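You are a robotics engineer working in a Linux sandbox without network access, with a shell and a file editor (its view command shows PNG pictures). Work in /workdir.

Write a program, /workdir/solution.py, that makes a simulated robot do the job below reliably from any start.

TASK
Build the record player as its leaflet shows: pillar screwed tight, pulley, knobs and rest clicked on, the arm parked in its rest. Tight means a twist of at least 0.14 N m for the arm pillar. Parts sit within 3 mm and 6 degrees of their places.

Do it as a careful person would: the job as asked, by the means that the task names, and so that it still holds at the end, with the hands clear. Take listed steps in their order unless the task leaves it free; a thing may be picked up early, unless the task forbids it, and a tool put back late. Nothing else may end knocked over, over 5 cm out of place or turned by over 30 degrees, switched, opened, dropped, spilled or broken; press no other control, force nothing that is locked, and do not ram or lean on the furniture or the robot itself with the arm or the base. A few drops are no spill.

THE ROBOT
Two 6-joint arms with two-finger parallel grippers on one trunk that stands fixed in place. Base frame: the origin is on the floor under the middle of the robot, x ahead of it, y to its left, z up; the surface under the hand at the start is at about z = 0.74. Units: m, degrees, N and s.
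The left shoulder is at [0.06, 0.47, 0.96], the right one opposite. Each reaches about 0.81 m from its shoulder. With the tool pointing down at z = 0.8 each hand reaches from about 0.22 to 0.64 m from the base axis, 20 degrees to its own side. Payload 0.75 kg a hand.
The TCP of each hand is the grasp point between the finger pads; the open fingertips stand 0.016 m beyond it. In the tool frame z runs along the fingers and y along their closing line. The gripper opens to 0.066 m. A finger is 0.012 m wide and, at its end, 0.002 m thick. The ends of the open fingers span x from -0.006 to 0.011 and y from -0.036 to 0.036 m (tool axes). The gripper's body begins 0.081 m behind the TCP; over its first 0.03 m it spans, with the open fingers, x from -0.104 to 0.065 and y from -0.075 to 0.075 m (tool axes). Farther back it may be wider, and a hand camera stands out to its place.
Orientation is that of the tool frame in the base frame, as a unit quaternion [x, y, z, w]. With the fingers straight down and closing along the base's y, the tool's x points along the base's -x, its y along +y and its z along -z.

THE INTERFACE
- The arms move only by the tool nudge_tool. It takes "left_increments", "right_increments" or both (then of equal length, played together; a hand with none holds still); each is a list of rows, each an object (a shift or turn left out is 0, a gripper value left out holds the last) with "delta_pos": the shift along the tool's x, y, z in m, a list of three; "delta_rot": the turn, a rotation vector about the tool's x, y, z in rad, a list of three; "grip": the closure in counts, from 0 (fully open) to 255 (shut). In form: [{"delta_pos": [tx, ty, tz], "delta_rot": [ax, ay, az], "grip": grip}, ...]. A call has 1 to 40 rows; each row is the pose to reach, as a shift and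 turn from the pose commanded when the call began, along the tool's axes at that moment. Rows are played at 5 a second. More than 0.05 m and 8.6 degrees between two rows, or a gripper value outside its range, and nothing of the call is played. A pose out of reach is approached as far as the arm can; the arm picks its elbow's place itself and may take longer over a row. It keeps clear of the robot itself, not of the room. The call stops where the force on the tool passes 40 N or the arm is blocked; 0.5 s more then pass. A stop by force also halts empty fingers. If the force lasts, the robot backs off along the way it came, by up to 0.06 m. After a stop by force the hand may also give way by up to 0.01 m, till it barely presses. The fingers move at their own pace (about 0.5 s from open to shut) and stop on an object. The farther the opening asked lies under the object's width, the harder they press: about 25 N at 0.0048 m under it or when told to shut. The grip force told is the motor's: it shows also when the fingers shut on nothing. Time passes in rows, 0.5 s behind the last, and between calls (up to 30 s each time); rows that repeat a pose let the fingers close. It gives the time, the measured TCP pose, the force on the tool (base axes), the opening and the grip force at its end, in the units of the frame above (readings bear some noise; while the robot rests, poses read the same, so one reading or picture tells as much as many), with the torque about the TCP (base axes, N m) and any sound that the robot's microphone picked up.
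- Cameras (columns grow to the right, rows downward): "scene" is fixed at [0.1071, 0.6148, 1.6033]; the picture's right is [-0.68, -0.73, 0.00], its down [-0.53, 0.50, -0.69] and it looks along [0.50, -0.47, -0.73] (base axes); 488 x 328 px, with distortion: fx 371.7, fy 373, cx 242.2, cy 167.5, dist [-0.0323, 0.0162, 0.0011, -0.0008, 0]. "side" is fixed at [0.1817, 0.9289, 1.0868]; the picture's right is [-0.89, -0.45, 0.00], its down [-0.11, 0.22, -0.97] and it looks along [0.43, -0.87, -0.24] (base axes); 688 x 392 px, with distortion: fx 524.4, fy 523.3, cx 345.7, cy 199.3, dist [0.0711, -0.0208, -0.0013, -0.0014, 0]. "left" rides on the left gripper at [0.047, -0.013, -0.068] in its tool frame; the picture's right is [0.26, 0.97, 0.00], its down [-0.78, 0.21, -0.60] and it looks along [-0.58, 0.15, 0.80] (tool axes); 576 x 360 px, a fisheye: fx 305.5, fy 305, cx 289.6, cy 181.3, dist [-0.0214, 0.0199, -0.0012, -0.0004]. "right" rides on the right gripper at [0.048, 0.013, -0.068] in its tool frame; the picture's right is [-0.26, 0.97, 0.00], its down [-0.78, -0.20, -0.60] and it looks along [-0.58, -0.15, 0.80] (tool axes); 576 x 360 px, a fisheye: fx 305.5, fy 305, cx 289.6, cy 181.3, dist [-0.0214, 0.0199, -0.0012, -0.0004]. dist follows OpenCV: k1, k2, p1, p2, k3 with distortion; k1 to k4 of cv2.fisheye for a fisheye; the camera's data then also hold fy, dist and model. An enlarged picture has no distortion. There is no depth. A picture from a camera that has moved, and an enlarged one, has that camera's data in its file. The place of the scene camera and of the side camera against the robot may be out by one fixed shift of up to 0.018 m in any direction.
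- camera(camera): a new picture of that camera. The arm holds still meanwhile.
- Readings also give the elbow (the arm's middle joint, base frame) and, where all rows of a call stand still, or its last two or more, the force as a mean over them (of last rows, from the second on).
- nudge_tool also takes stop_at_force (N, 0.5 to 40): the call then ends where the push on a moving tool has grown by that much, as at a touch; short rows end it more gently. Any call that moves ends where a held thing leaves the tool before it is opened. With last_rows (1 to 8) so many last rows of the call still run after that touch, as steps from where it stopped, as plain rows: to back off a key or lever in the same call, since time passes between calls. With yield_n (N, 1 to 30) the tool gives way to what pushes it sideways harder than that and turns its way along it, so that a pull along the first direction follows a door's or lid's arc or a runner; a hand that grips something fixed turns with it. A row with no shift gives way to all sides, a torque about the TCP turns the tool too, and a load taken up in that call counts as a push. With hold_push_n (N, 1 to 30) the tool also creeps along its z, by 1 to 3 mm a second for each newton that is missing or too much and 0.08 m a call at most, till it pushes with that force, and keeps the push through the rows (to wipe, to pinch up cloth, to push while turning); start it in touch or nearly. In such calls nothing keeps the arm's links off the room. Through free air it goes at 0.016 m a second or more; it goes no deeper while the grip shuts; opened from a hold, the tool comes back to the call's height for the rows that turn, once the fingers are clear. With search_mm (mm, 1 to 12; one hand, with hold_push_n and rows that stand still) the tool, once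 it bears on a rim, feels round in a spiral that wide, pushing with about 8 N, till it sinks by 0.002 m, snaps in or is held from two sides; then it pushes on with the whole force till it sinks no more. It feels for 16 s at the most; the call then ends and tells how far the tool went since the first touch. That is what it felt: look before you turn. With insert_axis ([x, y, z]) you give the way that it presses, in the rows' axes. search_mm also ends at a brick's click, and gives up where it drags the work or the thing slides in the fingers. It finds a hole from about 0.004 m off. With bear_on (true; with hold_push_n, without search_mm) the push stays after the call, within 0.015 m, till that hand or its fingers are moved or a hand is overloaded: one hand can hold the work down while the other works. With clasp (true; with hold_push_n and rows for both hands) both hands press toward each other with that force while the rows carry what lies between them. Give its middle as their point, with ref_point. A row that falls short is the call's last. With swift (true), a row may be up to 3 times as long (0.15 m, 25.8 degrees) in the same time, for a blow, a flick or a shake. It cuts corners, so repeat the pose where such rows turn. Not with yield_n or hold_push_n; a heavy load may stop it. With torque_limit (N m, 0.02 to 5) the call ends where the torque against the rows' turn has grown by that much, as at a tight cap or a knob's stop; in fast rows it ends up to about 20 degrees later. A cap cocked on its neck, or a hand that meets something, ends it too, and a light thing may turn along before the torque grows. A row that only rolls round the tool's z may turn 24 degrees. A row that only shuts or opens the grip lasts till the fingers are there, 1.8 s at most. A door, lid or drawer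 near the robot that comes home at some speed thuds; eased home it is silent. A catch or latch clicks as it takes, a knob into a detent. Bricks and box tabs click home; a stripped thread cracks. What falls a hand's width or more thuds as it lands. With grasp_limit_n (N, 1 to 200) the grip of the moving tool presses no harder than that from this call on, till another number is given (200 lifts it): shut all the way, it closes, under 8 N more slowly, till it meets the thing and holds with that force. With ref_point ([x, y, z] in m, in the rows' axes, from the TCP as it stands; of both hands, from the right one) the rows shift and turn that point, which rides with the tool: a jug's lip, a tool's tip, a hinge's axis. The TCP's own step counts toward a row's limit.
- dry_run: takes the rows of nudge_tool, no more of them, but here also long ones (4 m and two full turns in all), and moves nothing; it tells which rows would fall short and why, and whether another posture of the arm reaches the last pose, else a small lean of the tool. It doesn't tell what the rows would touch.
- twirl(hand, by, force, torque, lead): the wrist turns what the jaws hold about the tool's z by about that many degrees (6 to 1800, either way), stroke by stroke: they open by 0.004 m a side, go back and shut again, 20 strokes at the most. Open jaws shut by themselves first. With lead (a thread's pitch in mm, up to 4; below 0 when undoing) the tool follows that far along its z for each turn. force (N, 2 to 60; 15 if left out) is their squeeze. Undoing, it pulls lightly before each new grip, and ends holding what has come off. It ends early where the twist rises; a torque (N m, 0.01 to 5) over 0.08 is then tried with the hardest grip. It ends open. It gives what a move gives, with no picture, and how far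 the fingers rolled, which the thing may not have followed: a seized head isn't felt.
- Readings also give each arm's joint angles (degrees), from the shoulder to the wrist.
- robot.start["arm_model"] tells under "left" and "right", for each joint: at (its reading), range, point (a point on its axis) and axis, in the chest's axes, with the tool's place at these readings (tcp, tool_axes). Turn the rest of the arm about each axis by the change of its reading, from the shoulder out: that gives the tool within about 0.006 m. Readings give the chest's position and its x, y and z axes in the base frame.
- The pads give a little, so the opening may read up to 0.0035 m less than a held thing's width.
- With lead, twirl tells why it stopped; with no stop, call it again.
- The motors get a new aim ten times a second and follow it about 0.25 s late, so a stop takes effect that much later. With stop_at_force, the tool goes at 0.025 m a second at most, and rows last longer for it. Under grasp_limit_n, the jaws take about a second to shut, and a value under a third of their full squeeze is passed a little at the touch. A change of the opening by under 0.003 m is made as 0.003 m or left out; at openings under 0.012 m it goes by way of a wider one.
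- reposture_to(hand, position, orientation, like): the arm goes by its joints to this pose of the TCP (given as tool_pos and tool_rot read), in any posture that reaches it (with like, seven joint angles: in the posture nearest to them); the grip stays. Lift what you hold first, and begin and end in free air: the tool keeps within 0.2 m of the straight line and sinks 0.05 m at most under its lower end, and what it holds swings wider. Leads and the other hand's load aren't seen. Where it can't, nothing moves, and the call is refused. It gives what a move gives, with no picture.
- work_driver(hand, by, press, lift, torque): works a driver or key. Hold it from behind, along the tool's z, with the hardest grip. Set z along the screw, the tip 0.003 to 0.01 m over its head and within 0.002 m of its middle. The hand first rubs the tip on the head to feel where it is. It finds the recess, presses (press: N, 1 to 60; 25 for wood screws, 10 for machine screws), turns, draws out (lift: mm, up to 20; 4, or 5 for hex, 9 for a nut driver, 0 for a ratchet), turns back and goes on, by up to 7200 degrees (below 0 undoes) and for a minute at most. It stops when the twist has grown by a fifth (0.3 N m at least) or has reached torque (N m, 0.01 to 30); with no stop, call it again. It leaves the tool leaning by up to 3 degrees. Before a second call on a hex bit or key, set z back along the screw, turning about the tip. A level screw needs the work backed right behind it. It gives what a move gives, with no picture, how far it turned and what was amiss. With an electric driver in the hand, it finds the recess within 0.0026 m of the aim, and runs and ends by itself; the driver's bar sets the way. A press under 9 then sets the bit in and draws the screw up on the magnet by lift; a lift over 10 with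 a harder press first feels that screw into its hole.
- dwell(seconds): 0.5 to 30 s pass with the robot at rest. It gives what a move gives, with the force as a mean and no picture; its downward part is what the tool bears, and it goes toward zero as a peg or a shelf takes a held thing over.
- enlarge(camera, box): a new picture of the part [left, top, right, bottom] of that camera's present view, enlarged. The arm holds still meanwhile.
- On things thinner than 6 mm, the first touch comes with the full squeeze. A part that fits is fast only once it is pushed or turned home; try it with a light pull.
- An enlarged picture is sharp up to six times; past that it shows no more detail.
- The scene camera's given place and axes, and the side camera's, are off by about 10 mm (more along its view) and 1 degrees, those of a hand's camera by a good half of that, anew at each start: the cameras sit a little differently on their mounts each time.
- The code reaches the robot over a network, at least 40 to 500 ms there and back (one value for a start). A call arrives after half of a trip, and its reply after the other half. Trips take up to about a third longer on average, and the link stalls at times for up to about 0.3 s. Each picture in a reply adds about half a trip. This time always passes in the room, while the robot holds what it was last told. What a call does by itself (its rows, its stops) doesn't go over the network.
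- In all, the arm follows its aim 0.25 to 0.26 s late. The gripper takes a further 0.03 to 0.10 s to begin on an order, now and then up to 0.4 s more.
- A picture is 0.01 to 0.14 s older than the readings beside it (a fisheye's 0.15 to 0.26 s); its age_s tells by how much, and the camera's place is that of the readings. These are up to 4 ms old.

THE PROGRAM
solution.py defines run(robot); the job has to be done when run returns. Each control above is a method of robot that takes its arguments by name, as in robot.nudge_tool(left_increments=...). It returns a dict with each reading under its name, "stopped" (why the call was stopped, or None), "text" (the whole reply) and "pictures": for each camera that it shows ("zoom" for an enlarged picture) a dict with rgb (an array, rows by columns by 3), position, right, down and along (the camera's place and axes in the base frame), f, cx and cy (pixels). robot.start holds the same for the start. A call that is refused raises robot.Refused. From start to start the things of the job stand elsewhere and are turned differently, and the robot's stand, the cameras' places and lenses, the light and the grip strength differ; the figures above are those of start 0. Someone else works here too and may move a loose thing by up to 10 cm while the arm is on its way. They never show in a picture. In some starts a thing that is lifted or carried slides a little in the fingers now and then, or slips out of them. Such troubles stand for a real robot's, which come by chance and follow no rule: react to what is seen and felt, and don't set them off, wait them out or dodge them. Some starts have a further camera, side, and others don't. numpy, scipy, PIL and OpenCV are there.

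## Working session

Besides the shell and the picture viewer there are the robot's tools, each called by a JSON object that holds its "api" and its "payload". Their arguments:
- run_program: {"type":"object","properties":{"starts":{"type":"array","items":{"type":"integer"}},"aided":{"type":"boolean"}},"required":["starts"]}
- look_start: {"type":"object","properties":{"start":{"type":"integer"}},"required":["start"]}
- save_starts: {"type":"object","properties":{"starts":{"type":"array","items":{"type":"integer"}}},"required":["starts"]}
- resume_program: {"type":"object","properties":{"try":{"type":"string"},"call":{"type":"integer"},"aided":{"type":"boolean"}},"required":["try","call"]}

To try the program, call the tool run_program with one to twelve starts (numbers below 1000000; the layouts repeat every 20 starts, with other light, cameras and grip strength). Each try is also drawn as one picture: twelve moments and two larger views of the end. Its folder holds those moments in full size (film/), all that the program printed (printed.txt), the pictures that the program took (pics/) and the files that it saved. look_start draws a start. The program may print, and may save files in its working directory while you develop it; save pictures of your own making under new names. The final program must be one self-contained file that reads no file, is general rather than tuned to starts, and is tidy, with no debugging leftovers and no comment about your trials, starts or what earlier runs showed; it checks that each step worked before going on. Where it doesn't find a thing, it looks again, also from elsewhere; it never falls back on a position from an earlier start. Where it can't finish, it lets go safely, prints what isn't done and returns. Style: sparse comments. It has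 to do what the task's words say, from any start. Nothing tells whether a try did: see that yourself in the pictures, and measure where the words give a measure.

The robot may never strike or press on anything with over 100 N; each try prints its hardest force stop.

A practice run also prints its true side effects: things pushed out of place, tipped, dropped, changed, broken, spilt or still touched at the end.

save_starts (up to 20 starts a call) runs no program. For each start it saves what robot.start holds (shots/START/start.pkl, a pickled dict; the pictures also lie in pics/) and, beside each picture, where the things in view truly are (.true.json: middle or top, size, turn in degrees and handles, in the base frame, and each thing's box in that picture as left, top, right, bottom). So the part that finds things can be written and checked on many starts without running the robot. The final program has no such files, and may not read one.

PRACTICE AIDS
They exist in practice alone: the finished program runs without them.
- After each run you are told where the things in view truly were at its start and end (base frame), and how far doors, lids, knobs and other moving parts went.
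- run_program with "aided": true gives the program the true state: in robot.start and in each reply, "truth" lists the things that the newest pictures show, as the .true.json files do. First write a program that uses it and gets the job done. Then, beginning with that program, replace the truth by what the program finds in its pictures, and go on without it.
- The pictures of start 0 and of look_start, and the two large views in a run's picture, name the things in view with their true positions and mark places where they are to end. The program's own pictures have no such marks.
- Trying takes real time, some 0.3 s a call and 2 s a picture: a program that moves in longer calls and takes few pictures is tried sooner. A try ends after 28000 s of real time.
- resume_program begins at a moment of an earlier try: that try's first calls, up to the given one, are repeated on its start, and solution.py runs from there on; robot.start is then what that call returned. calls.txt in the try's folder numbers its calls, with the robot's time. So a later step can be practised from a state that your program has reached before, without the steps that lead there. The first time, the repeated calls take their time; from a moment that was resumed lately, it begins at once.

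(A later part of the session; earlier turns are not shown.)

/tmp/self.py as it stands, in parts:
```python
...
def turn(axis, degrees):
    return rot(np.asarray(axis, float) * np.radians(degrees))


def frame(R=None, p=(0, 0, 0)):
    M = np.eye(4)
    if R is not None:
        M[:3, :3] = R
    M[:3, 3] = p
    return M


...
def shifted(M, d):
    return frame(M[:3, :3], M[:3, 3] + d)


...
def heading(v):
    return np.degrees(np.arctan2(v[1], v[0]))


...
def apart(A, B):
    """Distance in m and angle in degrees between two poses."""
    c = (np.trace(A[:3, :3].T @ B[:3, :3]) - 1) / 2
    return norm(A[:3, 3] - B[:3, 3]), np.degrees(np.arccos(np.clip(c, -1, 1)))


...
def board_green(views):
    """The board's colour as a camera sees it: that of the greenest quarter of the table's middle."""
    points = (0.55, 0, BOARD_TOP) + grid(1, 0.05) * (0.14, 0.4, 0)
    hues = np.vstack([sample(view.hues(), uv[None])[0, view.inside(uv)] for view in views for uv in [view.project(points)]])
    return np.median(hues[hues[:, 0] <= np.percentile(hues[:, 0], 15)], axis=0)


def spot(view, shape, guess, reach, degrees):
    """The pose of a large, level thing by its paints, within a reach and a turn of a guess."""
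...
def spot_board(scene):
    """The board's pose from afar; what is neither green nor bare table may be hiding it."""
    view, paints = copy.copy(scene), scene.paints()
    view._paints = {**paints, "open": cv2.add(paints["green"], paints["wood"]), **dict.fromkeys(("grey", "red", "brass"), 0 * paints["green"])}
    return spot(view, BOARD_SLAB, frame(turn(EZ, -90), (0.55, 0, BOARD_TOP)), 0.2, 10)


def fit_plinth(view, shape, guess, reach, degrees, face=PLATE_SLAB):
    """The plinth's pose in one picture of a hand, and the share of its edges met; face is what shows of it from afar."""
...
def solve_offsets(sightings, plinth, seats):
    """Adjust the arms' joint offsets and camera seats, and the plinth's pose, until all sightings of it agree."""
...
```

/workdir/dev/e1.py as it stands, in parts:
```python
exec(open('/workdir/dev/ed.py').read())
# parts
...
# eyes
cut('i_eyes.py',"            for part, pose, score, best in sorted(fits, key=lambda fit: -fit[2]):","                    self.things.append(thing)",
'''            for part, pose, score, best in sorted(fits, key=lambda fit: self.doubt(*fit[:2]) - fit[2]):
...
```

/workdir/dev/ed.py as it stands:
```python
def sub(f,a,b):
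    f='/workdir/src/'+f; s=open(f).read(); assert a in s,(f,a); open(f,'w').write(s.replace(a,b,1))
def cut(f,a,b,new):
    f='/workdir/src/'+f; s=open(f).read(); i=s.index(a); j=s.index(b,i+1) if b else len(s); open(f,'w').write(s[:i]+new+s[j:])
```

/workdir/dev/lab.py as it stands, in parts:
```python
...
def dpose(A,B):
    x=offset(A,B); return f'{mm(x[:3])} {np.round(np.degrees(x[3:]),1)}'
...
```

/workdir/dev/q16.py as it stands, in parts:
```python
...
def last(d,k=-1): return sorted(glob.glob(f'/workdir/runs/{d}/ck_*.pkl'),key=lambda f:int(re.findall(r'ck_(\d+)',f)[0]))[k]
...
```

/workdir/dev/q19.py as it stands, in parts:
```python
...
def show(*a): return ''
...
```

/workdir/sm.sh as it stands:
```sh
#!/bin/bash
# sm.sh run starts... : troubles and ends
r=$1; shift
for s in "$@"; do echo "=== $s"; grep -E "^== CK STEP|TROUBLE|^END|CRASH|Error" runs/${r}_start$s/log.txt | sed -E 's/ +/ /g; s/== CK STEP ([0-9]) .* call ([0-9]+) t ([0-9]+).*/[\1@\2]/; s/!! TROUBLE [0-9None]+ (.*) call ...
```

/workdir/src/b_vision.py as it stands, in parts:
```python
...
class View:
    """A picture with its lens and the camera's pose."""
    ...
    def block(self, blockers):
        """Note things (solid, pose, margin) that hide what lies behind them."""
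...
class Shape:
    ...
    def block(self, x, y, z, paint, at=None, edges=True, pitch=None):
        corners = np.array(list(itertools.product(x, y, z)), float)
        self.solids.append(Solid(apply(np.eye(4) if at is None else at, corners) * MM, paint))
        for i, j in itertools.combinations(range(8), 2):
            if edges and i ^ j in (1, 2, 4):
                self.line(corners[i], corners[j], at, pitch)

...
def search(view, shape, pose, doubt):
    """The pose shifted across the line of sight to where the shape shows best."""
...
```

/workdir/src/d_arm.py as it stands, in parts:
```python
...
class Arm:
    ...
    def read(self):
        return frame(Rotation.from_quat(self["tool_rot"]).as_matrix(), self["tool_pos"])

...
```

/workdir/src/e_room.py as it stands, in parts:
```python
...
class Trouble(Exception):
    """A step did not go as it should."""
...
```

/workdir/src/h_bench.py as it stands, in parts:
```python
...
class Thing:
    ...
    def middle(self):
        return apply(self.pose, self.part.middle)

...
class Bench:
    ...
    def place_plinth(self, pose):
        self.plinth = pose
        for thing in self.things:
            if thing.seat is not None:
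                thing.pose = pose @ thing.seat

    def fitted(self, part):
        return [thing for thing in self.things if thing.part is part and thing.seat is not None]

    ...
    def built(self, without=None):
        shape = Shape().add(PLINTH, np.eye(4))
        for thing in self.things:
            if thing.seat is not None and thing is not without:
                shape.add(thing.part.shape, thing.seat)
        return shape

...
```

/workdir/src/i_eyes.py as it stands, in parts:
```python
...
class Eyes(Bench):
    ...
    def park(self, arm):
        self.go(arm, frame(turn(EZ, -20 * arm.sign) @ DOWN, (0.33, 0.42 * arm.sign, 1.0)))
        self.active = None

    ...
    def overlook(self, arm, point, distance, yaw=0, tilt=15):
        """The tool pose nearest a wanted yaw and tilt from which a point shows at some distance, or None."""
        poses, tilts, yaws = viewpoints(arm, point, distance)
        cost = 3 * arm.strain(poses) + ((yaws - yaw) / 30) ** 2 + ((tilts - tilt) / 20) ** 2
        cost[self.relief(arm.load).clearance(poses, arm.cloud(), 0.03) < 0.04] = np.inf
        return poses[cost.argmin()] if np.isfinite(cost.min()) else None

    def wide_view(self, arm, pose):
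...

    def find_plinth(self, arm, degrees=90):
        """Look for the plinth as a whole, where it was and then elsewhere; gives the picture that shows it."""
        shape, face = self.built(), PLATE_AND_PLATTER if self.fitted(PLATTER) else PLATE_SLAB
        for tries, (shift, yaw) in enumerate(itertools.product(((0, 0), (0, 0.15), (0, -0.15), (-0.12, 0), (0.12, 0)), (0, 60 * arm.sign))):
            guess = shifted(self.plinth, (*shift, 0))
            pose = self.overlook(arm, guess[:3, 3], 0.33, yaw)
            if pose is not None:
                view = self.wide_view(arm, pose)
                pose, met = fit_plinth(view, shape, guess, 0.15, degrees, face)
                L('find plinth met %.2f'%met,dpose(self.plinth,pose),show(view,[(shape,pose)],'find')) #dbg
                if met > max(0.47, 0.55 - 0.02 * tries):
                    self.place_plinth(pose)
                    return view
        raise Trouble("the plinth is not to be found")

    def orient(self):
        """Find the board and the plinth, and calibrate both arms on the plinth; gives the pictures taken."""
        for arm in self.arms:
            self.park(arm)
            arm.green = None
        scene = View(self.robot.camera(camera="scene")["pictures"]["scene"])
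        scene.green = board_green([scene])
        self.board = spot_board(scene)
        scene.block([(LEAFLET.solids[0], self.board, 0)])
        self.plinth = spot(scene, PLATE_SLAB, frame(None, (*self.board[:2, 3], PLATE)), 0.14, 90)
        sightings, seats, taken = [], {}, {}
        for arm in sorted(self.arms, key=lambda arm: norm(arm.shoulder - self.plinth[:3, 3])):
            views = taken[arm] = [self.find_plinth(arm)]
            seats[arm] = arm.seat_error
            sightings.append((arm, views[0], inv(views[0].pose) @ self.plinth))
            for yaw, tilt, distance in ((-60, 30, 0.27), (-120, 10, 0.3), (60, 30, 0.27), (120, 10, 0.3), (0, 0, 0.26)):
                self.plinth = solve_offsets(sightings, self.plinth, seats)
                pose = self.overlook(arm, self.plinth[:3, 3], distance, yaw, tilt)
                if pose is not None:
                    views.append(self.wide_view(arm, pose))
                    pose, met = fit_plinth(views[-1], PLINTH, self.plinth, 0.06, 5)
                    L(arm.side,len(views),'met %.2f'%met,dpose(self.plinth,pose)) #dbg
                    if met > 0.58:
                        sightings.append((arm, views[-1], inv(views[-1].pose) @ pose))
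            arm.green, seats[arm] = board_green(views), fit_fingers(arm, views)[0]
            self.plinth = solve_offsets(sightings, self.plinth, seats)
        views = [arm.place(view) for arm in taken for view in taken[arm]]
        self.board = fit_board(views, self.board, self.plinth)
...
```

View /workdir/pics/m.png

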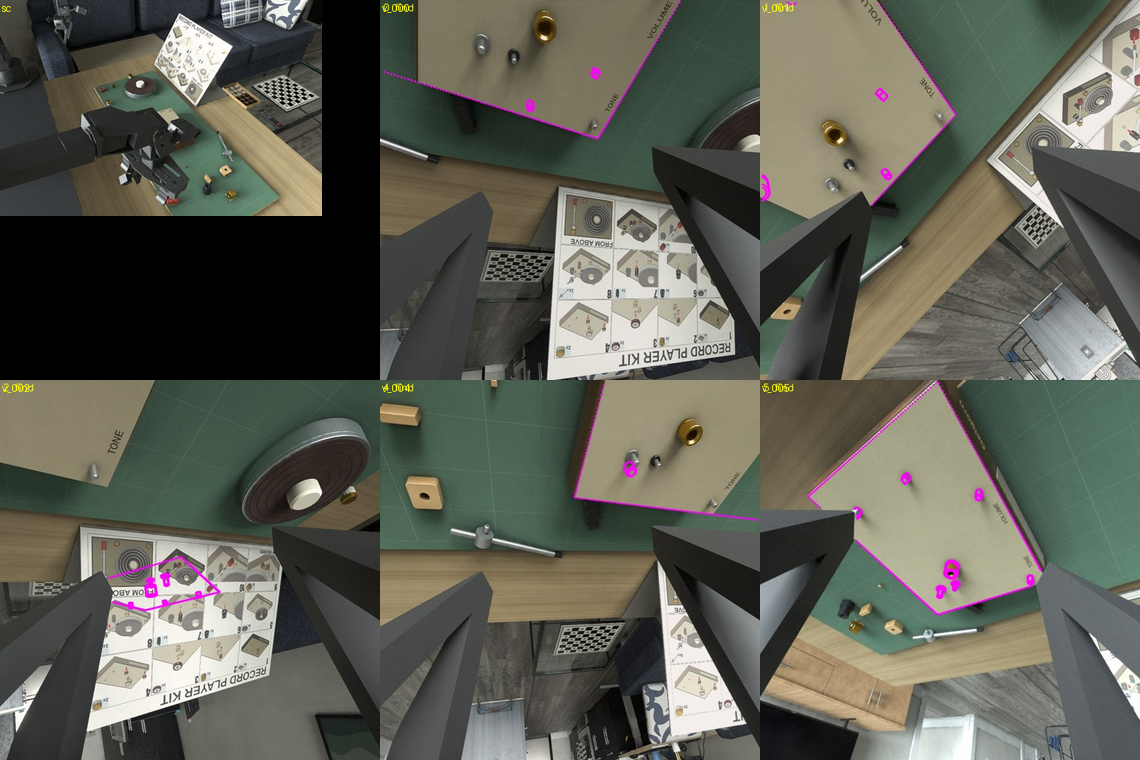

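```bash
cd /workdir && cat > /tmp/e4.py <<'EOF'
exec(open('/workdir/dev/ed.py').read())
cut('i_eyes.py','    def find_plinth(','        sightings, seats, taken','''    def find_plinth(self, arm, degrees=90):
        """Look for the plinth as a whole, where it was and then elsewhere; gives a picture that has it in the middle."""
        shape, face = self.built(), PLATE_AND_PLATTER if self.fitted(PLATTER) else PLATE_SLAB
        for tries, (shift, yaw) in enumerate(itertools.product(((0, 0), (-0.12, 0), (0, 0.15), (0, -0.15), (0.12, 0)), (0, 60 * arm.sign))):
            guess = shifted(self.plinth, (*shift, 0))
            for _ in range(2):
                standpoint = self.overlook(arm, guess[:3, 3], 0.33, yaw)
                if standpoint is None:
                    break
                view = self.wide_view(arm, standpoint)
                pose, met = fit_plinth(view, shape, guess, 0.15, degrees, face)
                L('find plinth met %.2f'%met,dpose(self.plinth,pose),show(view,[(shape,pose)],'find')) #dbg
                if apart(pose, guess)[0] < 0.08:
                    if met < max(0.47, 0.55 - 0.02 * tries) + 0.07 * (not self.things):
                        break
                    self.place_plinth(pose)
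                    return view
                guess = frame(turn(EZ, heading(pose[:3, 0])), (*pose[:2, 3], PLATE))
        raise Trouble("the plinth is not to be found")

    def orient(self):
        """Find the board and the plinth, and calibrate both arms on the plinth; gives the pictures taken."""
        for arm in self.arms:
            self.park(arm)
            arm.green, arm.offsets, arm.seat_error = None, np.zeros(6), np.zeros(6)
        scene = View(self.robot.camera(camera="scene")["pictures"]["scene"])
        scene.green = board_green([scene])
        self.board = spot_board(scene)
        scene.block([(LEAFLET.solids[0], self.board, 0)])
        if self.plinth is None:
            self.plinth = spot(scene, PLATE_SLAB, frame(None, (*self.board[:2, 3], PLATE)), 0.14, 90)
''')
sub('i_eyes.py','''            self.plinth = solve_offsets(sightings, self.plinth, seats)
        views = [''','''            self.plinth = solve_offsets(sightings, self.plinth, seats)
        if min(sum(seer is arm for seer, _, _ in sightings) for arm in self.arms) < 3:
            raise Trouble("the plinth does not show well enough")
        views = [''')
EOF
python /tmp/e4.py; for f in runs/0{29,30,31,32}_*/log.txt; do echo -n "$(echo $f | cut -d/ -f2 | sed 's/_start/_/') "; awk '/^plinth \[/{exit} /^find plinth/{printf "[%s] ",$4} /^(left|right) [0-9] met/{printf "%s ",$4}' $f | sed 's/0\././g'; echo; done
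```

```text
029_101 [.82] .80 .82 .82 .82 .80 [.80] .78 .78 .79 .81 .79 
029_102 [.75] .74 .79 .78 .79 .76 [.75] .75 .75 .72 .74 .73 
029_112 [.82] .82 .85 .80 .80 .83 [.73] .76 .77 .74 .75 .76 
029_113 [.78] .79 .78 .78 .82 .76 [.75] .71 .79 .75 .78 .72 
029_114 [.82] .80 .83 .81 .78 .83 [.82] .80 .80 .82 .82 .83 
029_115 [.67] .71 .69 .66 .71 .65 [.81] .78 .80 .81 .81 .78 
029_116 
029_117 [.79] .83 .84 .86 .82 .84 [.71] .75 .76 .69 .73 .75 
030_104 [.77] .73 .81 .77 .78 .77 [.71] .71 .74 .67 .68 .67 
030_106 [.73] .72 .72 .70 .70 .71 [.72] .69 .72 .70 .68 .69 
030_107 [.68] .67 .69 .69 .70 .68 [.78] .76 .79 .75 .82 .77 
030_108 [.72] .70 .64 .72 .73 .62 [.80] .76 .77 .80 .80 .81 
030_121 [.79] .70 .75 .77 .77 .73 [.75] .76 .78 .70 .79 .71 
030_132 [.83] .78 .80 .80 .75 .82 [.77] .77 .79 .74 .76 .75 
030_136 [.78] .78 .80 .72 .77 .79 [.80] .74 .81 .79 .78 .80 
030_137 [.63] .62 .67 .71 .65 .69 [.64] .72 .73 .65 .68 .72 
031_140 [.80] .78 .81 .76 .84 .74 [.71] .69 .72 .74 .74 .70 
031_141 [.80] .77 .80 .79 .81 .82 [.83] .82 .83 .81 .86 .79 
031_143 [.64] .61 .71 .66 .67 .68 [.67] .76 .74 .66 .76 .67 
031_148 [.83] .82 .84 .83 .82 .82 [.81] .78 .78 .82 .80 .81 
031_149 [.79] .77 .79 .80 .76 .79 [.83] .84 .83 .79 .79 .83 
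031_157 [.82] .83 .81 .84 .78 .85 [.73] .76 .77 .69 .73 .75 
031_158 [.83] .77 .83 .80 .82 .82 [.75] .81 .79 .73 .80 .75 
031_159 [.82] .78 .81 .81 .83 .82 [.75] .76 .80 .75 .77 .77 
032_145 [.83] .79 .80 .79 .80 .81 [.62] .69 .71 .71 .62 .70 
032_150 [.75] .78 .82 .74 .80 .76 [.82] .74 .81 .79 .81 .80 
032_151 [.71] .79 .80 .71 .78 .72 [.70] .72 .77 .78 .77 .76 
032_152 [.74] .68 .77 .73 .71 .76 [.70] .72 .74 .69 .71 .72 
032_161 [.47] [.20] [.44] [.48] [.50] .23 .25 .24 .24 .20 [.74] .77 .77 .71 .74 .72 
032_163 [.76] .73 .78 .76 .76 .77 [.72] .75 .77 .74 .79 .75 
032_177 [.83] .84 .85 .85 .78 .84 [.77] .78 .80 .77 .77 .79 
032_178 [.77] .76 .77 .79 .80 .82 [.80] .85 .84 .78 .80 .85 
```

```bash
cd /workdir && ./sm.sh 032 150 151 152 178; grep -v "^     feed" runs/032_start150/log.txt | awk '/CK picked/{p=1} p{print} /STEP 0/{exit}' | sed -E 's/ +/ /g; s/\[ /[/g; s/ T \[[^]]*\]//; s/ ang [0-9.]+//' | cut -c1-110 | grep -vE "^ *(File|Trace|find|held|plinth met|locate)"
```

```text
=== 150
!the pulley is not home @129 (fit); !the pulley is not home @157 (fit); !the pulley is not home @188 (fit); [0@208] [1@251] [2@293] [3@333] [4@378] [5@466] [6@540] [7@588] [8@639] [9@687] END [] t 1153.2 cpu 168.256215513 
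=== 151
[0@124] [1@172] [2@215] [3@291] [4@341] [5@498] [6@577] [7@709] !the balance weight is no longer there @714 (locate); !stopped in row 5 (left hand): the held thing left the tool; the commanded pose is now the measured one @775 (ensure); [8@845] [9@927] END [] t 1777.0 cpu 231.04254864 
=== 152
!the pulley is not home @269 (fit); [0@288] [1@338] !the knob is not home @385 (fit); [2@408] [3@454] [4@505] [5@590] [6@709] [7@798] [8@849] [9@897] END [] t 1767.3 cpu 183.705670147 
=== 178
[0@111] !stopped in row 7 (left hand): the held thing left the tool; the commanded pose is now the measured one @129 (ensure); [1@180] !what the hand was to take is not there @186 (seize); !the knob is no longer there @192 (locate); [2@244] [3@289] [4@338] [5@440] [6@566] [7@610] [8@659] [9@738] END [] t 1321.7 cpu 199.010220709 
== CK picked call 96 t 232 cpu 76 mem 568
aim met 0.81 [0.1 0.1 -0. ] [-0.1 0.1 -0. ] [0. -0. -0.] [26, 27]
 fed left 5.1 side [0.8 -0.7 0. ] F [-1.4 1.6 1.2] w 0.0121 111
== CK entered call 111 t 246 cpu 77 mem 568
 push 2 left 2.1 side [0.4 -0.2 0. ] F [0.1 -0.1 1.8] w 0.0121 112
 push 2 left 1.2 side [0.3 -0.5 0. ] F [1.3 -1.3 3.8] w 0.0121 113
 push 4 left 1.0 side [0.1 -0.3 -0. ] F [-1.5 2.5 10.1] w 0.0121 114
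 push 6 left 1.0 side [0.1 -0.4 -0. ] F [-1.3 0. 9.9] w 0.0121 115
 push 9 left 1.0 side [0.1 -0.4 -0. ] F [0.1 -0.3 12. ] w 0.0121 116
 push 13 left 0.9 side [0.1 -0.5 -0. ] F [-0.4 0.2 14.9] w 0.0121 117
 push 17 left 0.7 side [0.2 -0.8 -0. ] F [0.8 -0.6 16.6] w 0.0121 118
 push 21 left -2.9 side [1.2 -2.3 0. ] F [3. -3.2 15.5] w 0.0122 119
 push 21 left -3.5 side [1.5 -2.3 0. ] F [3. -2.7 18.1] w 0.0121 120
SEAT pulley short 1.8 beside 0.2 0.4 deg [-0. -0.2 1.8]
!! TROUBLE 0 the pulley is not home call 129 rc/k_fit.py", line 219, in fit
== CK trouble call 129 t 271 cpu 79 mem 568
pregrasp met 0.86 [0.4 -0. 1.3] [0.1 -0.1 0. ] 32
at grasp True [-1.4 -0.8 -0.7] [0. -0.2 -0.2]
 push 6 left 1.5 side [0.2 2. -0. ] F [-4.7 4.8 7.6] w 0.0 142
 push 13 left 1.1 side [0.6 2.2 0. ] F [-2.5 1.7 14.8] w 0.0 143
 push 17 left 1.1 side [0.6 2.2 0. ] F [-2.1 2.5 18.6] w 0.0 144
 push 21 left 1.1 side [0.5 2.2 0. ] F [-2.6 2.8 21.9] w 0.0 145
 push 25 left 1.0 side [0.6 2.2 0. ] F [-4. 5.2 24.4] w 0.0 146
 push 29 left 0.8 side [0.6 2.2 0. ] F [0.5 -2.1 32.1] w 0.0 147
 push 33 left 0.8 side [0.7 2.2 0. ] F [0.3 -0.7 34.8] w 0.0 148
 push 37 left 1.5 side [2.1 4.3 0. ] F [0.5 -1.4 5.4] w 0.0004 149
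SEAT pulley short 1.9 beside 0.2 0.3 deg [-0.1 -0.1 1.9]
!! TROUBLE 0 the pulley is not home call 157 rc/k_fit.py", line 219, in fit
== CK trouble call 157 t 313 cpu 82 mem 568
pregrasp met 0.85 [0.3 -0.3 0.8] [0. -0. 0.] 37
at grasp False [-1.7 2.5 -0.8] [-0.3 0.1 0.3]
 push 6 left 2.1 side [1.4 2.9 0. ] F [-3.5 3.9 8.3] w 0.0 172
 push 13 left 2.1 side [1.3 2.9 0. ] F [-1.4 2.9 14.9] w 0.0 173
 push 17 left 2.0 side [1.2 2.9 0. ] F [-1.8 2.6 17.4] w 0.0 174
 push 21 left 2.0 side [1.2 2.9 0. ] F [-0.4 1.8 20.4] w 0.0 175
 push 25 left 1.9 side [1.1 2.8 0. ] F [1.2 -1.1 26.3] w 0.0 176
 push 29 left 1.8 side [1. 2.9 0. ] F [2.4 -0.8 32. ] w 0.0 177
 push 33 left 1.8 side [1. 2.9 0. ] F [1.9 -1.7 31.7] w 0.0 178
 push 37 left 1.7 side [1.2 2.7 0. ] F [2.2 -0.7 34.6] w 0.0 179
 push 41 left 1.6 side [1. 2.7 0. ] F [3.5 -1.9 39.9] w 0.0 180
SEAT pulley short 1.9 beside 0.3 0.3 deg [-0.2 -0.1 1.9]
!! TROUBLE 0 the pulley is not home call 188 rc/k_fit.py", line 219, in fit
== CK trouble call 188 t 360 cpu 85 mem 568
pregrasp met 0.85 [0.2 -0.1 0.8] [0. -0.1 0. ] 42
at grasp False [-0.6 1. -0.7] [-0.1 0. 0.3]
 push 6 left 2.0 side [0.5 1.5 0. ] F [0. -1.7 13.6] w 0.0 203
 push 13 left 1.9 side [0.6 1.3 0. ] F [-1.5 0.6 18.4] w 0.0 204
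 push 17 left 1.8 side [0.6 1.3 0. ] F [0.9 -0.9 22.2] w 0.0 205
 push 21 left 1.2 side [0.2 0.8 -0. ] F [-1.3 2.4 21.5] w 0.0 heard: snap 206
== CK STEP 0 pulley call 208 t 391 cpu 86 mem 568
```

```bash
cd /workdir && cat > dev/q23.py <<'EOF'
import re,glob
for f in sorted(glob.glob('/workdir/runs/0[23][0-9]_*/log.txt')):
    Ls=[l for l in open(f) if not l.startswith('     feed')]
    grp=[];last=None
    for i,l in enumerate(Ls+['']):
        if l.startswith('  push') and ' w 0.0 ' in l+' ' or l.startswith('  push') and re.search(r' w 0.000',l): grp.append(l)
        else:
            if grp:
                g=grp[-1]; side=[round(float(x),1) for x in re.search(r'side \[(.*?)\]',grp[max(0,len(grp)-2)])[1].split()]
                print(f.split('/')[3],'n',len(grp),g.split()[1],'side %.1f'%(side[0]**2+side[1]**2)**.5,'F',re.search(r'F (\[.*?\])',g)[1],'snap' in g,last[9:60].strip(),re.search(r'(STEP \d \w+|SEAT \w+)',''.join(Ls[i:i+6]))[0] if re.search(r'(STEP \d \w+|SEAT \w+)',''.join(Ls[i:i+6])) else '')
                grp=[]
            if l.startswith('at grasp'): last=l
EOF
python dev/q23.py | sed -E 's/ +/ /g'
```

```text
024_start84 n 3 13 side 3.4 F [-2.5 -1.6 12.7] False True [ 0.5 2.2 -0.1] [-0.3 -0. 0.2] SEAT knob
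024_start84 n 2 6 side 2.5 F [-1.9 -1.5 9.2] False True [-0.7 1.2 0.1] [0. 0.1 0.1] SEAT knob
024_start84 n 3 13 side 1.1 F [-1.2 0.4 13.3] False True [ 1.1 -0.8 -0.6] [0.3 0. 0.1] SEAT knob
024_start84 n 3 13 side 2.5 F [-4.1 -2.2 14.2] False True [-0.1 0.1 -0.2] [ 0.3 0. -0. ] SEAT knob
024_start84 n 3 13 side 2.2 F [-0.8 -0.9 13.8] False True [ 0.3 0.3 -0.1] [-0. 0. -0.] SEAT knob
024_start84 n 2 6 side 2.9 F [-2.6 -1.5 9. ] False True [1. 1.4 0.3] [-0.2 -0.1 0.1] SEAT knob
024_start84 n 3 13 side 1.9 F [-2.8 -1.7 14.2] False True [ 1.5 -0.3 -0.4] [0.1 0.3 0.1] SEAT knob
024_start84 n 3 13 side 2.2 F [-4.8 -2.8 12.1] False True [-0.6 -1.1 -0.3] [ 0.3 0.2 -0.2] SEAT knob
024_start86 n 3 13 side 2.8 F [-1.1 -0.8 8.7] False True [ 0.4 -0.8 0.7] [ 0.1 0.1 -0.1] SEAT knob
024_start86 n 3 13 side 1.4 F [-1.1 0. 9. ] False True [ 1. -0.2 -0.1] [ 0.2 -0.1 -0.3] SEAT knob
024_start86 n 3 13 side 1.7 F [-2.1 1.5 12.4] False True [ 0.7 -0.6 0.8] [ 0.1 0.3 -0.1] SEAT knob
024_start86 n 2 13 side 0.4 F [-0.6 -0.4 8.7] False True [-0.1 0.9 -0.4] [ 0. -0.2 0.1] SEAT knob
024_start86 n 2 13 side 0.4 F [-0.2 -2.4 9.5] False True [-0.2 -0.2 0. ] [ 0. -0.2 0.3] SEAT knob
024_start86 n 2 13 side 0.5 F [-0.8 -0.6 8.4] False True [-0.5 -0.1 0.6] [-0. -0. -0.2] SEAT knob
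024_start86 n 2 13 side 0.7 F [ 0.7 -3.3 8.2] False True [0.3 0.5 0.1] [0. 0.1 0.2] SEAT knob
024_start86 n 3 13 side 0.2 F [-0.5 -2.5 8.3] False True [ 0.3 0.2 -0.1] [ 0.2 0. -0.1] SEAT knob
024_start89 n 3 13 side 1.5 F [ 0.1 -0.8 9.6] False True [ 2. -0.1 0.4] [0.1 0.4 0.1] SEAT knob
024_start89 n 2 13 side 0.5 F [-0.4 -0.7 12.9] False True [ 0.5 0.4 -0.4] [-0.1 -0.1 -0.1] SEAT knob
024_start89 n 2 13 side 1.6 F [-0.4 -2.3 10.2] False True [ 0.6 -1.6 0.4] [ 0.3 -0.2 -0. ] SEAT knob
024_start89 n 2 13 side 0.8 F [-4.7 4.2 11. ] False True [-0.1 -0.8 0.6] [0.1 0.3 0.1] SEAT knob
024_start89 n 3 13 side 0.4 F [-0.6 -1.4 12. ] False True [0.5 0.3 0.5] [-0.1 0.2 -0.2] SEAT knob
024_start89 n 3 13 side 0.9 F [-1.9 1.9 12. ] False True [0.1 0.4 0.4] [0.1 0. 0.1] SEAT knob
024_start89 n 3 13 side 1.1 F [-1.7 -0.6 12.4] False True [ 1.2 -0.4 -0.5] [ 0.4 0.5 -0. ] SEAT knob
024_start89 n 3 13 side 2.0 F [-2.2 1.5 13. ] False False [0.5 1.3 0.8] [-0.3 -0.2 0.1] SEAT knob
024_start91 n 6 15 side 2.5 F [ 0.6 -0.9 19.1] False True [0.2 0.6 0.3] [ 0.3 0.2 -0.3] SEAT idler
024_start99 n 9 41 side 1.4 F [-3.6 -3.4 37. ] False True [ 0.6 -0.3 -0.3] [0.4 0.6 0.1] SEAT pulley
024_start99 n 5 25 side 0.9 F [-2.2 -2.1 23.9] True False [ 0.2 -0.7 -0.5] [ 0.2 0.1 -0.1] STEP 0 pulley
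030_start104 n 3 13 side 3.8 F [ 0.2 1.7 13. ] True True [-1.6 0.5 1. ] [-0.1 -0.2 -0.3] STEP 3 knob
030_start106 n 4 13 side 5.0 F [ 0.8 -0.8 12.6] True True [-0.5 -1. -0.5] [ 0.3 -0. 0.3] STEP 2 knob
031_start149 n 4 21 side 0.9 F [ 0.8 -0.9 22.2] True True [-0.2 -0.3 1. ] [-0.1 -0.1 0. ] STEP 0 pulley
031_start149 n 3 6 side 2.0 F [-1.1 -0.5 10.6] True True [ 0.5 0.6 -0.1] [ 0.1 0.2 -0.1] STEP 2 knob
031_start159 n 5 25 side 1.5 F [-2.1 -2.1 24. ] True False [ 1. -0.8 -0.6] [ 0.3 0.3 -0. ] STEP 0 pulley
032_start150 n 8 37 side 2.3 F [ 0.5 -1.4 5.4] False True [-1.4 -0.8 -0.7] [ 0. -0.2 -0.2] SEAT pulley
032_start150 n 9 41 side 3.0 F [ 3.5 -1.9 39.9] False False [-1.7 2.5 -0.8] [-0.3 0.1 0.3] SEAT pulley
032_start150 n 4 21 side 1.4 F [-1.3 2.4 21.5] True False [-0.6 1. -0.7] [-0.1 0. 0.3] STEP 0 pulley
032_start152 n 3 13 side 2.2 F [ 1.5 2.8 16.2] True True [0.4 0.3 1.3] [ 0.3 -0.2 0.2] STEP 0 pulley
032_start152 n 6 17 side 3.0 F [-0.9 -0.2 15. ] True True [0.3 0.3 0.8] [-0.1 -0.1 0.1] STEP 2 knob
```

```bash
cd /workdir; ls; wc -l src/*; cat src/k_fit.py
```

```text
bak
build.py
dev
lg.sh
mont.py
pics
runs
seg.sh
shots
sm.sh
solution.py
src
start0
tab.py
    88 src/a_geom.py
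   372 src/b_vision.py
   175 src/c_shapes.py
   250 src/d_arm.py
   122 src/e_room.py
    81 src/f_calib.py
   132 src/g_parts.py
   164 src/h_bench.py
     5 src/header.txt
   242 src/i_eyes.py
   114 src/j_hands.py
   219 src/k_fit.py
   167 src/l_haul.py
    95 src/m_job.py
  2226 total
TIGHT, THREAD = 0.2, 7.8 * MM


class Fitter(Hands):
    """Putting parts onto the plinth."""

    def peeks(self, arm, tool, target):
        """Two poses near a tool pose from which the camera sees a target past the load."""
        part, relief = arm.load.part, self.relief(arm.load)
        shifts = np.array([(x, y, z) for x, y in grid(0.15, 0.025)[:, :2] for z in (0.012, 0.03, 0.05)])
        poses = np.array([shifted(tool, shift) for shift in shifts])
        cost = arm.strain(poses, part is PLATTER) + norm(shifts, axis=1) / 0.03 + self.qualms(poses)
        cost[relief.clearance(poses, arm.cloud(), 0.012) < 0.014] = np.inf
        probes = target + (4.5 * MM + 0.06 * part.radius) * AXES
        seen = arm.sees(apply(inv(tool), probes - shifts[:, None]), arm.pinch, (25, 25, 550, 335))
        eyes = (poses @ arm.mount)[:, :3, 3]
        rays = unit(eyes - target)
        cost += 12 * (1 - seen.mean(1)) + 6 * relief.hides(target + 4 * MM * EZ, eyes)
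        pairs = cost[:, None] + cost + np.maximum(0, 22 - np.degrees(np.arccos(np.clip(rays @ rays.T, -1, 1)))) / 3
        if not np.isfinite(pairs.min()):
            raise Trouble("the place cannot be seen")
        return sorted(poses[list(np.unravel_index(pairs.argmin(), pairs.shape))], key=lambda pose: -apart(pose, tool)[0])

    def aim(self, arm, seat):
        """Measure the host from near where the hand will work, and the load once more; gives the host's pose, or None."""
        part = arm.load.part
        host, mouth = self.host(part), seat[:3, 3] - part.way * part.depth
        target = seat[:3, 3] if part is TONE_ARM else mouth
        close, wide, peeks = [], [], self.peeks(arm, host @ frame(seat[:3, :3], mouth) @ inv(arm.held), apply(host, target))
        for pose in peeks:
            self.go(arm, pose)
            close.append(arm.zoom(apply(host, target), 0.032))
            wide.append(arm.view(WIDE))
            for view in (close[-1], wide[-1]):
                view.block([(solid, view.tool @ arm.held, 1.5 * MM) for solid in part.shape.solids])
        self.gauge(arm)
        self.refit_plinth(wide)
        host, near = self.host(part), (self.built() if part.host is None else part.host.shape).around(target, 0.03)
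        pose, met = track(close, near, host, target, 0.006, 0.15 if part.host is None else 1)
        L('aim met %.2f'%met,mm(apply(pose,target)-apply(host,target)),dpose(host,pose),[show(v,[(near,pose)],'aim') for v in close]) #dbg
        if met > 0.48:
            return pose
        self.flops += peeks
        return None

    def refit_plinth(self, views):
        """Measure the plinth in close pictures, as the arm's readings err differently in each posture; tell whether it showed."""
        shape, shifts, fits = self.built(), grid(0.012, 0.0015), []
        for shift in (0 * EZ, shifts[sum(scan(view, shape, self.plinth, shifts, 3) for view in views).argmax()]):
            pose = refine(views, shape, shifted(self.plinth, shift), (8, 6, 4, 3, 2), (0.002, 0.5))[0]
            fits.append((pose, np.mean([refine([view], shape, pose, (3, 2), (0.3 * MM, 0.1))[1] for view in views]) - 5 * norm(shift)))
        pose, met = max(fits, key=lambda fit: fit[1])
        L('plinth met %.2f'%met,'(%.2f %.2f)'%(fits[0][1],fits[1][1]),dpose(self.plinth,pose),[show(v,[(shape,pose)],'plinth') for v in views[:1]]) #dbg
        if met > 0.42:
            self.place_plinth(pose)
        return met > 0.42

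    def enter(self, arm, home, way, depth, lead_in):
        """Bring the load's mouth over its pin and feel it on; tell whether it went."""
        mouth, across = arm.held[:3, 3], swing(EZ, way * np.sign(way[2] + 1e-9))
        self.go(arm, shifted(home, -way * (depth + 0.014)))
        for x, y in ((0, 0), (1, 0), (-0.5, 0.87), (-0.5, -0.87)):
            line = shifted(home, across @ (x, y, 0) * 1.3 * MM)
            arm.feed(shifted(line, -way * (depth - lead_in - MM)), way, mouth, slow=lead_in + 6 * MM)
            self.where(arm,home,way,'  fed') #dbg
            for force in (2, 4):
                left = arm.miss(line, mouth) @ way
                if left > depth - lead_in:
                    ensure(arm.bear(shifted(line, -way * (left - MM)), way, force, mouth, stir=1.2 * MM))
                    self.where(arm,home,way,'  stirred') #dbg
            miss = arm.miss(home, mouth)
            if miss @ way < depth - lead_in and norm(np.cross(miss, way)) < 3 * MM:
                return True
            ensure(arm.bear(shifted(line, -way * (depth + 0.01)), -way, 0, mouth))
        return False

    def push_home(self, arm, home, way, mouth, forces, clicks, give=3 * MM):
        """Push along the line on which a part went on, harder and harder, till it clicks or is home; tell whether it did.
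        The work may give way by so much."""
        miss = arm.miss(home, mouth)
        line, arm.heard = shifted(home, way * (miss @ way) - miss), ""
        for force in forces:
            for _ in range(12):
                left = arm.miss(line, mouth) @ way
                goal = shifted(line, -way * max(0, left - 3 * MM)) if left > 0 else arm.pose
                stopped = arm.bear(goal, way, force, mouth, stir=0.5 * MM * (force == 6 and left > 4 * MM))
                self.where(arm,home,way,'  push %d'%force,mouth) #dbg
                now = arm.miss(line, mouth) @ way
                if "snap" in arm.heard or stopped or now < -give:
                    return "snap" in arm.heard or (not clicks and now < 1.5 * MM)
                if left - now < MM:
                    break
            if force >= 6 and not clicks and now < 1.5 * MM:
                return True
        return False

    def press(self, thing, seat):
        """Press a part that sits on its pin with the shut fingertips; tell whether it clicked."""
        part, relief, way = thing.part, self.relief(thing), -self.plinth[:3, 2]
        grasps = part.spins[:, None] @ np.array([g[0] for g in pinches((0, 0, part.crown), EX, 0, 0)])
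        grasps = grasps[grasps[..., 2, 2] < -0.75]
        tools = thing.pose @ grasps
        cost = np.array([arm.strain(tools) for arm in self.arms]) + 10 * (1 + grasps[:, 2, 2]) + relief.crowding(tools, 0)
        if not np.isfinite(cost.min()):
            raise Stuck(thing)
        i, g = np.unravel_index(cost.argmin(), cost.shape)
        arm, short = self.arms[i], self.misfit(thing, seat)[0]
        thing.pose = self.seize(Move(arm, grasps[g], 0, grasps[g], 0, thing.pose, True), part.shape, thing.pose, part.middle, part.radius, relief)
        done = self.push_home(arm, shifted(thing.pose @ grasps[g], (short + 2 * MM) * way), way, TIP, (6, *range(13, 42, 4)), True, 0.016)
        self.release(arm)
        return arm, done

    def where(self,a,home,way,tag,p=None): #dbg
        m=a.miss(home,a.held[:3,3] if p is None else p); L(tag,'left',mm(m@way),'side',mm(m-way*(m@way)),'ang %.1f'%apart(home,a.pose)[1],'F',a['force'],'T',a['torque'],'w',a['width'],a.heard,self.robot.n) #dbg

    def strokes(self, arm, axis, tool, relief):
        """How far the hand on the pillar can turn back, and forward, about an axis."""
        turned = axis @ np.array([frame(turn(EZ, -a)) for a in np.arange(-330, 331, 10)]) @ inv(axis) @ tool
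        free = (arm.strain(turned) < 1.2) & np.isfinite(relief.crowding(frame(None, 2 * MM * EZ) @ turned, 0.022 + 3 * GAP))
        smooth = np.abs(np.diff(arm.joints(turned)[0][:, 5])) < 40
        return 10 * np.cumprod(free[32::-1] & smooth[32::-1]).sum(), 10 * np.cumprod(free[34:] & smooth[33:]).sum()

    def screw(self, arm, axis, height):
        """Turn the pillar down its stud from a height, stroke by stroke, till the twist rises; tell whether it did."""
        relief, stops, spun = self.relief(arm.load), 0, heading((inv(axis) @ arm.pose @ arm.held)[:3, 0])

        def tool(spun, height):
            return axis @ frame(turn(EZ, spun), max(height, 0) * EZ) @ inv(arm.held)

        while height > -3 * LEAD:
            back, forward = self.strokes(arm, axis, tool(spun, height), relief)
            L('  stroke h',mm(height),back,forward,dpose(tool(spun,height),arm.pose),'T',arm['torque'],'F',arm['force'],'w',arm['width'],arm.heard,self.robot.n) #dbg
            if forward >= 30:
                fast = (height - 1.2 * MM) / LEAD * 360
                turns = np.arange(0, min(forward, fast) + 1, 8.0) if fast > 30 else np.arange(0, forward + 1, 4.0)
                path = [tool(spun - a, height - a / 360 * LEAD) for a in turns[1:]]
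                stopped = arm.follow(path, -2 * axis[:3, 2], arm.held[:3, 3], torque_limit=TIGHT)
                turned = turns[-1] if not stopped else (spun + 10 - heading((inv(axis) @ arm.pose @ arm.held)[:3, 0])) % 360 - 10
                spun, height, stops = spun - turned, height - turned / 360 * LEAD, bool(stopped) * (1 + stops * (turned < 12))
                L('   stop',stopped,'by %.1f'%turned,'h',mm(height),'T',arm['torque']) if stopped else 0 #dbg
                if stops == 2 or not self.holds(arm):
                    return self.holds(arm)
                if stopped:
                    arm.relax()
            elif back >= 30:
                arm.relax()
                arm.grip(arm.pinch + 4 * GAP)
                ensure(arm.follow([tool(spun + a, height) for a in np.linspace(0, back, back // 8 + 2)[1:]]))
                spun += back
                for _ in range(4):
                    if norm(arm.miss(tool(spun, height))) > MM:
                        ensure(arm.correct(tool(spun, height)))
                self.clench(arm, arm.pinch)
            else:
                break
        return False

    def mount(self, arm, seat):
        """Put the load into a seat on its host and let go; tell whether it was felt to go home."""
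        thing, part = arm.load, arm.load.part
        if self.threaded(thing):
            way, short = self.host(part)[:3, :3] @ part.way, self.misfit(thing, seat)[0]
            home, axis = shifted(arm.pose, short * way), frame(self.plinth[:3, :3], thing.pose[:3, 3] + short * way)
        else:
            if part is PILLAR:
                axis = self.plinth @ seat
                seat = seat @ frame(turn(EZ, self.strokes(arm, axis, shifted(axis @ inv(arm.held), 7 * MM * EZ), self.relief(thing))[0] - 10))
            for _ in range(2):
                host = self.aim(arm, seat)
                if host is None:
                    continue
                home, way, axis, short = host @ seat @ inv(arm.held), host[:3, :3] @ part.way, host @ seat, THREAD
                if self.enter(arm, home, way, part.depth, 1.5 * MM if part is PILLAR else 3 * MM):
                    break
            else:
                raise Trouble(f"the {part.name} does not go onto its place")
        checkpoint(self,'entered') #dbg
        if part is PILLAR:
            done = self.screw(arm, axis, short)
        else:
            done = self.push_home(arm, home, way, arm.held[:3, 3], (2, 4, 6, 9, 13, 17, 21, 25, 29) if part.clicks else (2, 4, 6, 9, 12, 15), part.clicks)
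        self.release(arm)
        return done

    def inspect(self, arm, thing, seat, within=3 * MM):
        """Look whether a part is in its seat, and note it as fitted or loose."""
        wide, thing.seat = [], None
        self.locate(arm, thing, wide)
        if not self.refit_plinth(wide):
            self.find_plinth(arm)
        short, beside, turned = self.misfit(thing, seat)
        L('SEAT',thing.part.name,'short',mm(short),'beside',mm(beside),'%.1f deg'%turned,mm((inv(self.host(thing.part))@thing.pose)[:3,3]-seat[:3,3])) #dbg
        if abs(short) < within and beside < 6.5 * MM and turned < 5:
            self.settle_in(thing, seat)
        return thing.seat is not None

    def carry(self, thing, seat):
        """Bring a loose part to its seat, changing the grasp on the way where need be; gives the arm and whether it went home."""
        part = thing.part
        for _ in range(5):
            move = self.take(thing, lambda: self.plan(thing, (self.host(part) @ seat)[None], self.host(part)[:3, :3] @ part.run_up))
            if move.final:
                checkpoint(self,'picked') #dbg
                return move.arm, self.mount(move.arm, inv(self.host(part)) @ move.end)
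            if part is TONE_ARM and move.end[2, 3] > PLATE:
                self.mount(move.arm, inv(self.plinth) @ move.end)
            else:
                self.lay(move.arm, move.end)
            checkpoint(self,'staged') #dbg
        raise Trouble(f"the {part.name} does not come to lie as it should")

    def fit(self, thing, seat):
        part = thing.part
        arm, done = self.press(thing, seat) if part.clicks and self.threaded(thing) else self.carry(thing, seat)
        if done and part.clicks:
            self.settle_in(thing, seat)
        elif not self.inspect(arm, thing, seat, 3 * MM if done else 2 * MM) or (not done and (part.clicks or part is PILLAR)):
            thing.seat = None
            raise Trouble(f"the {part.name} is not home")
```

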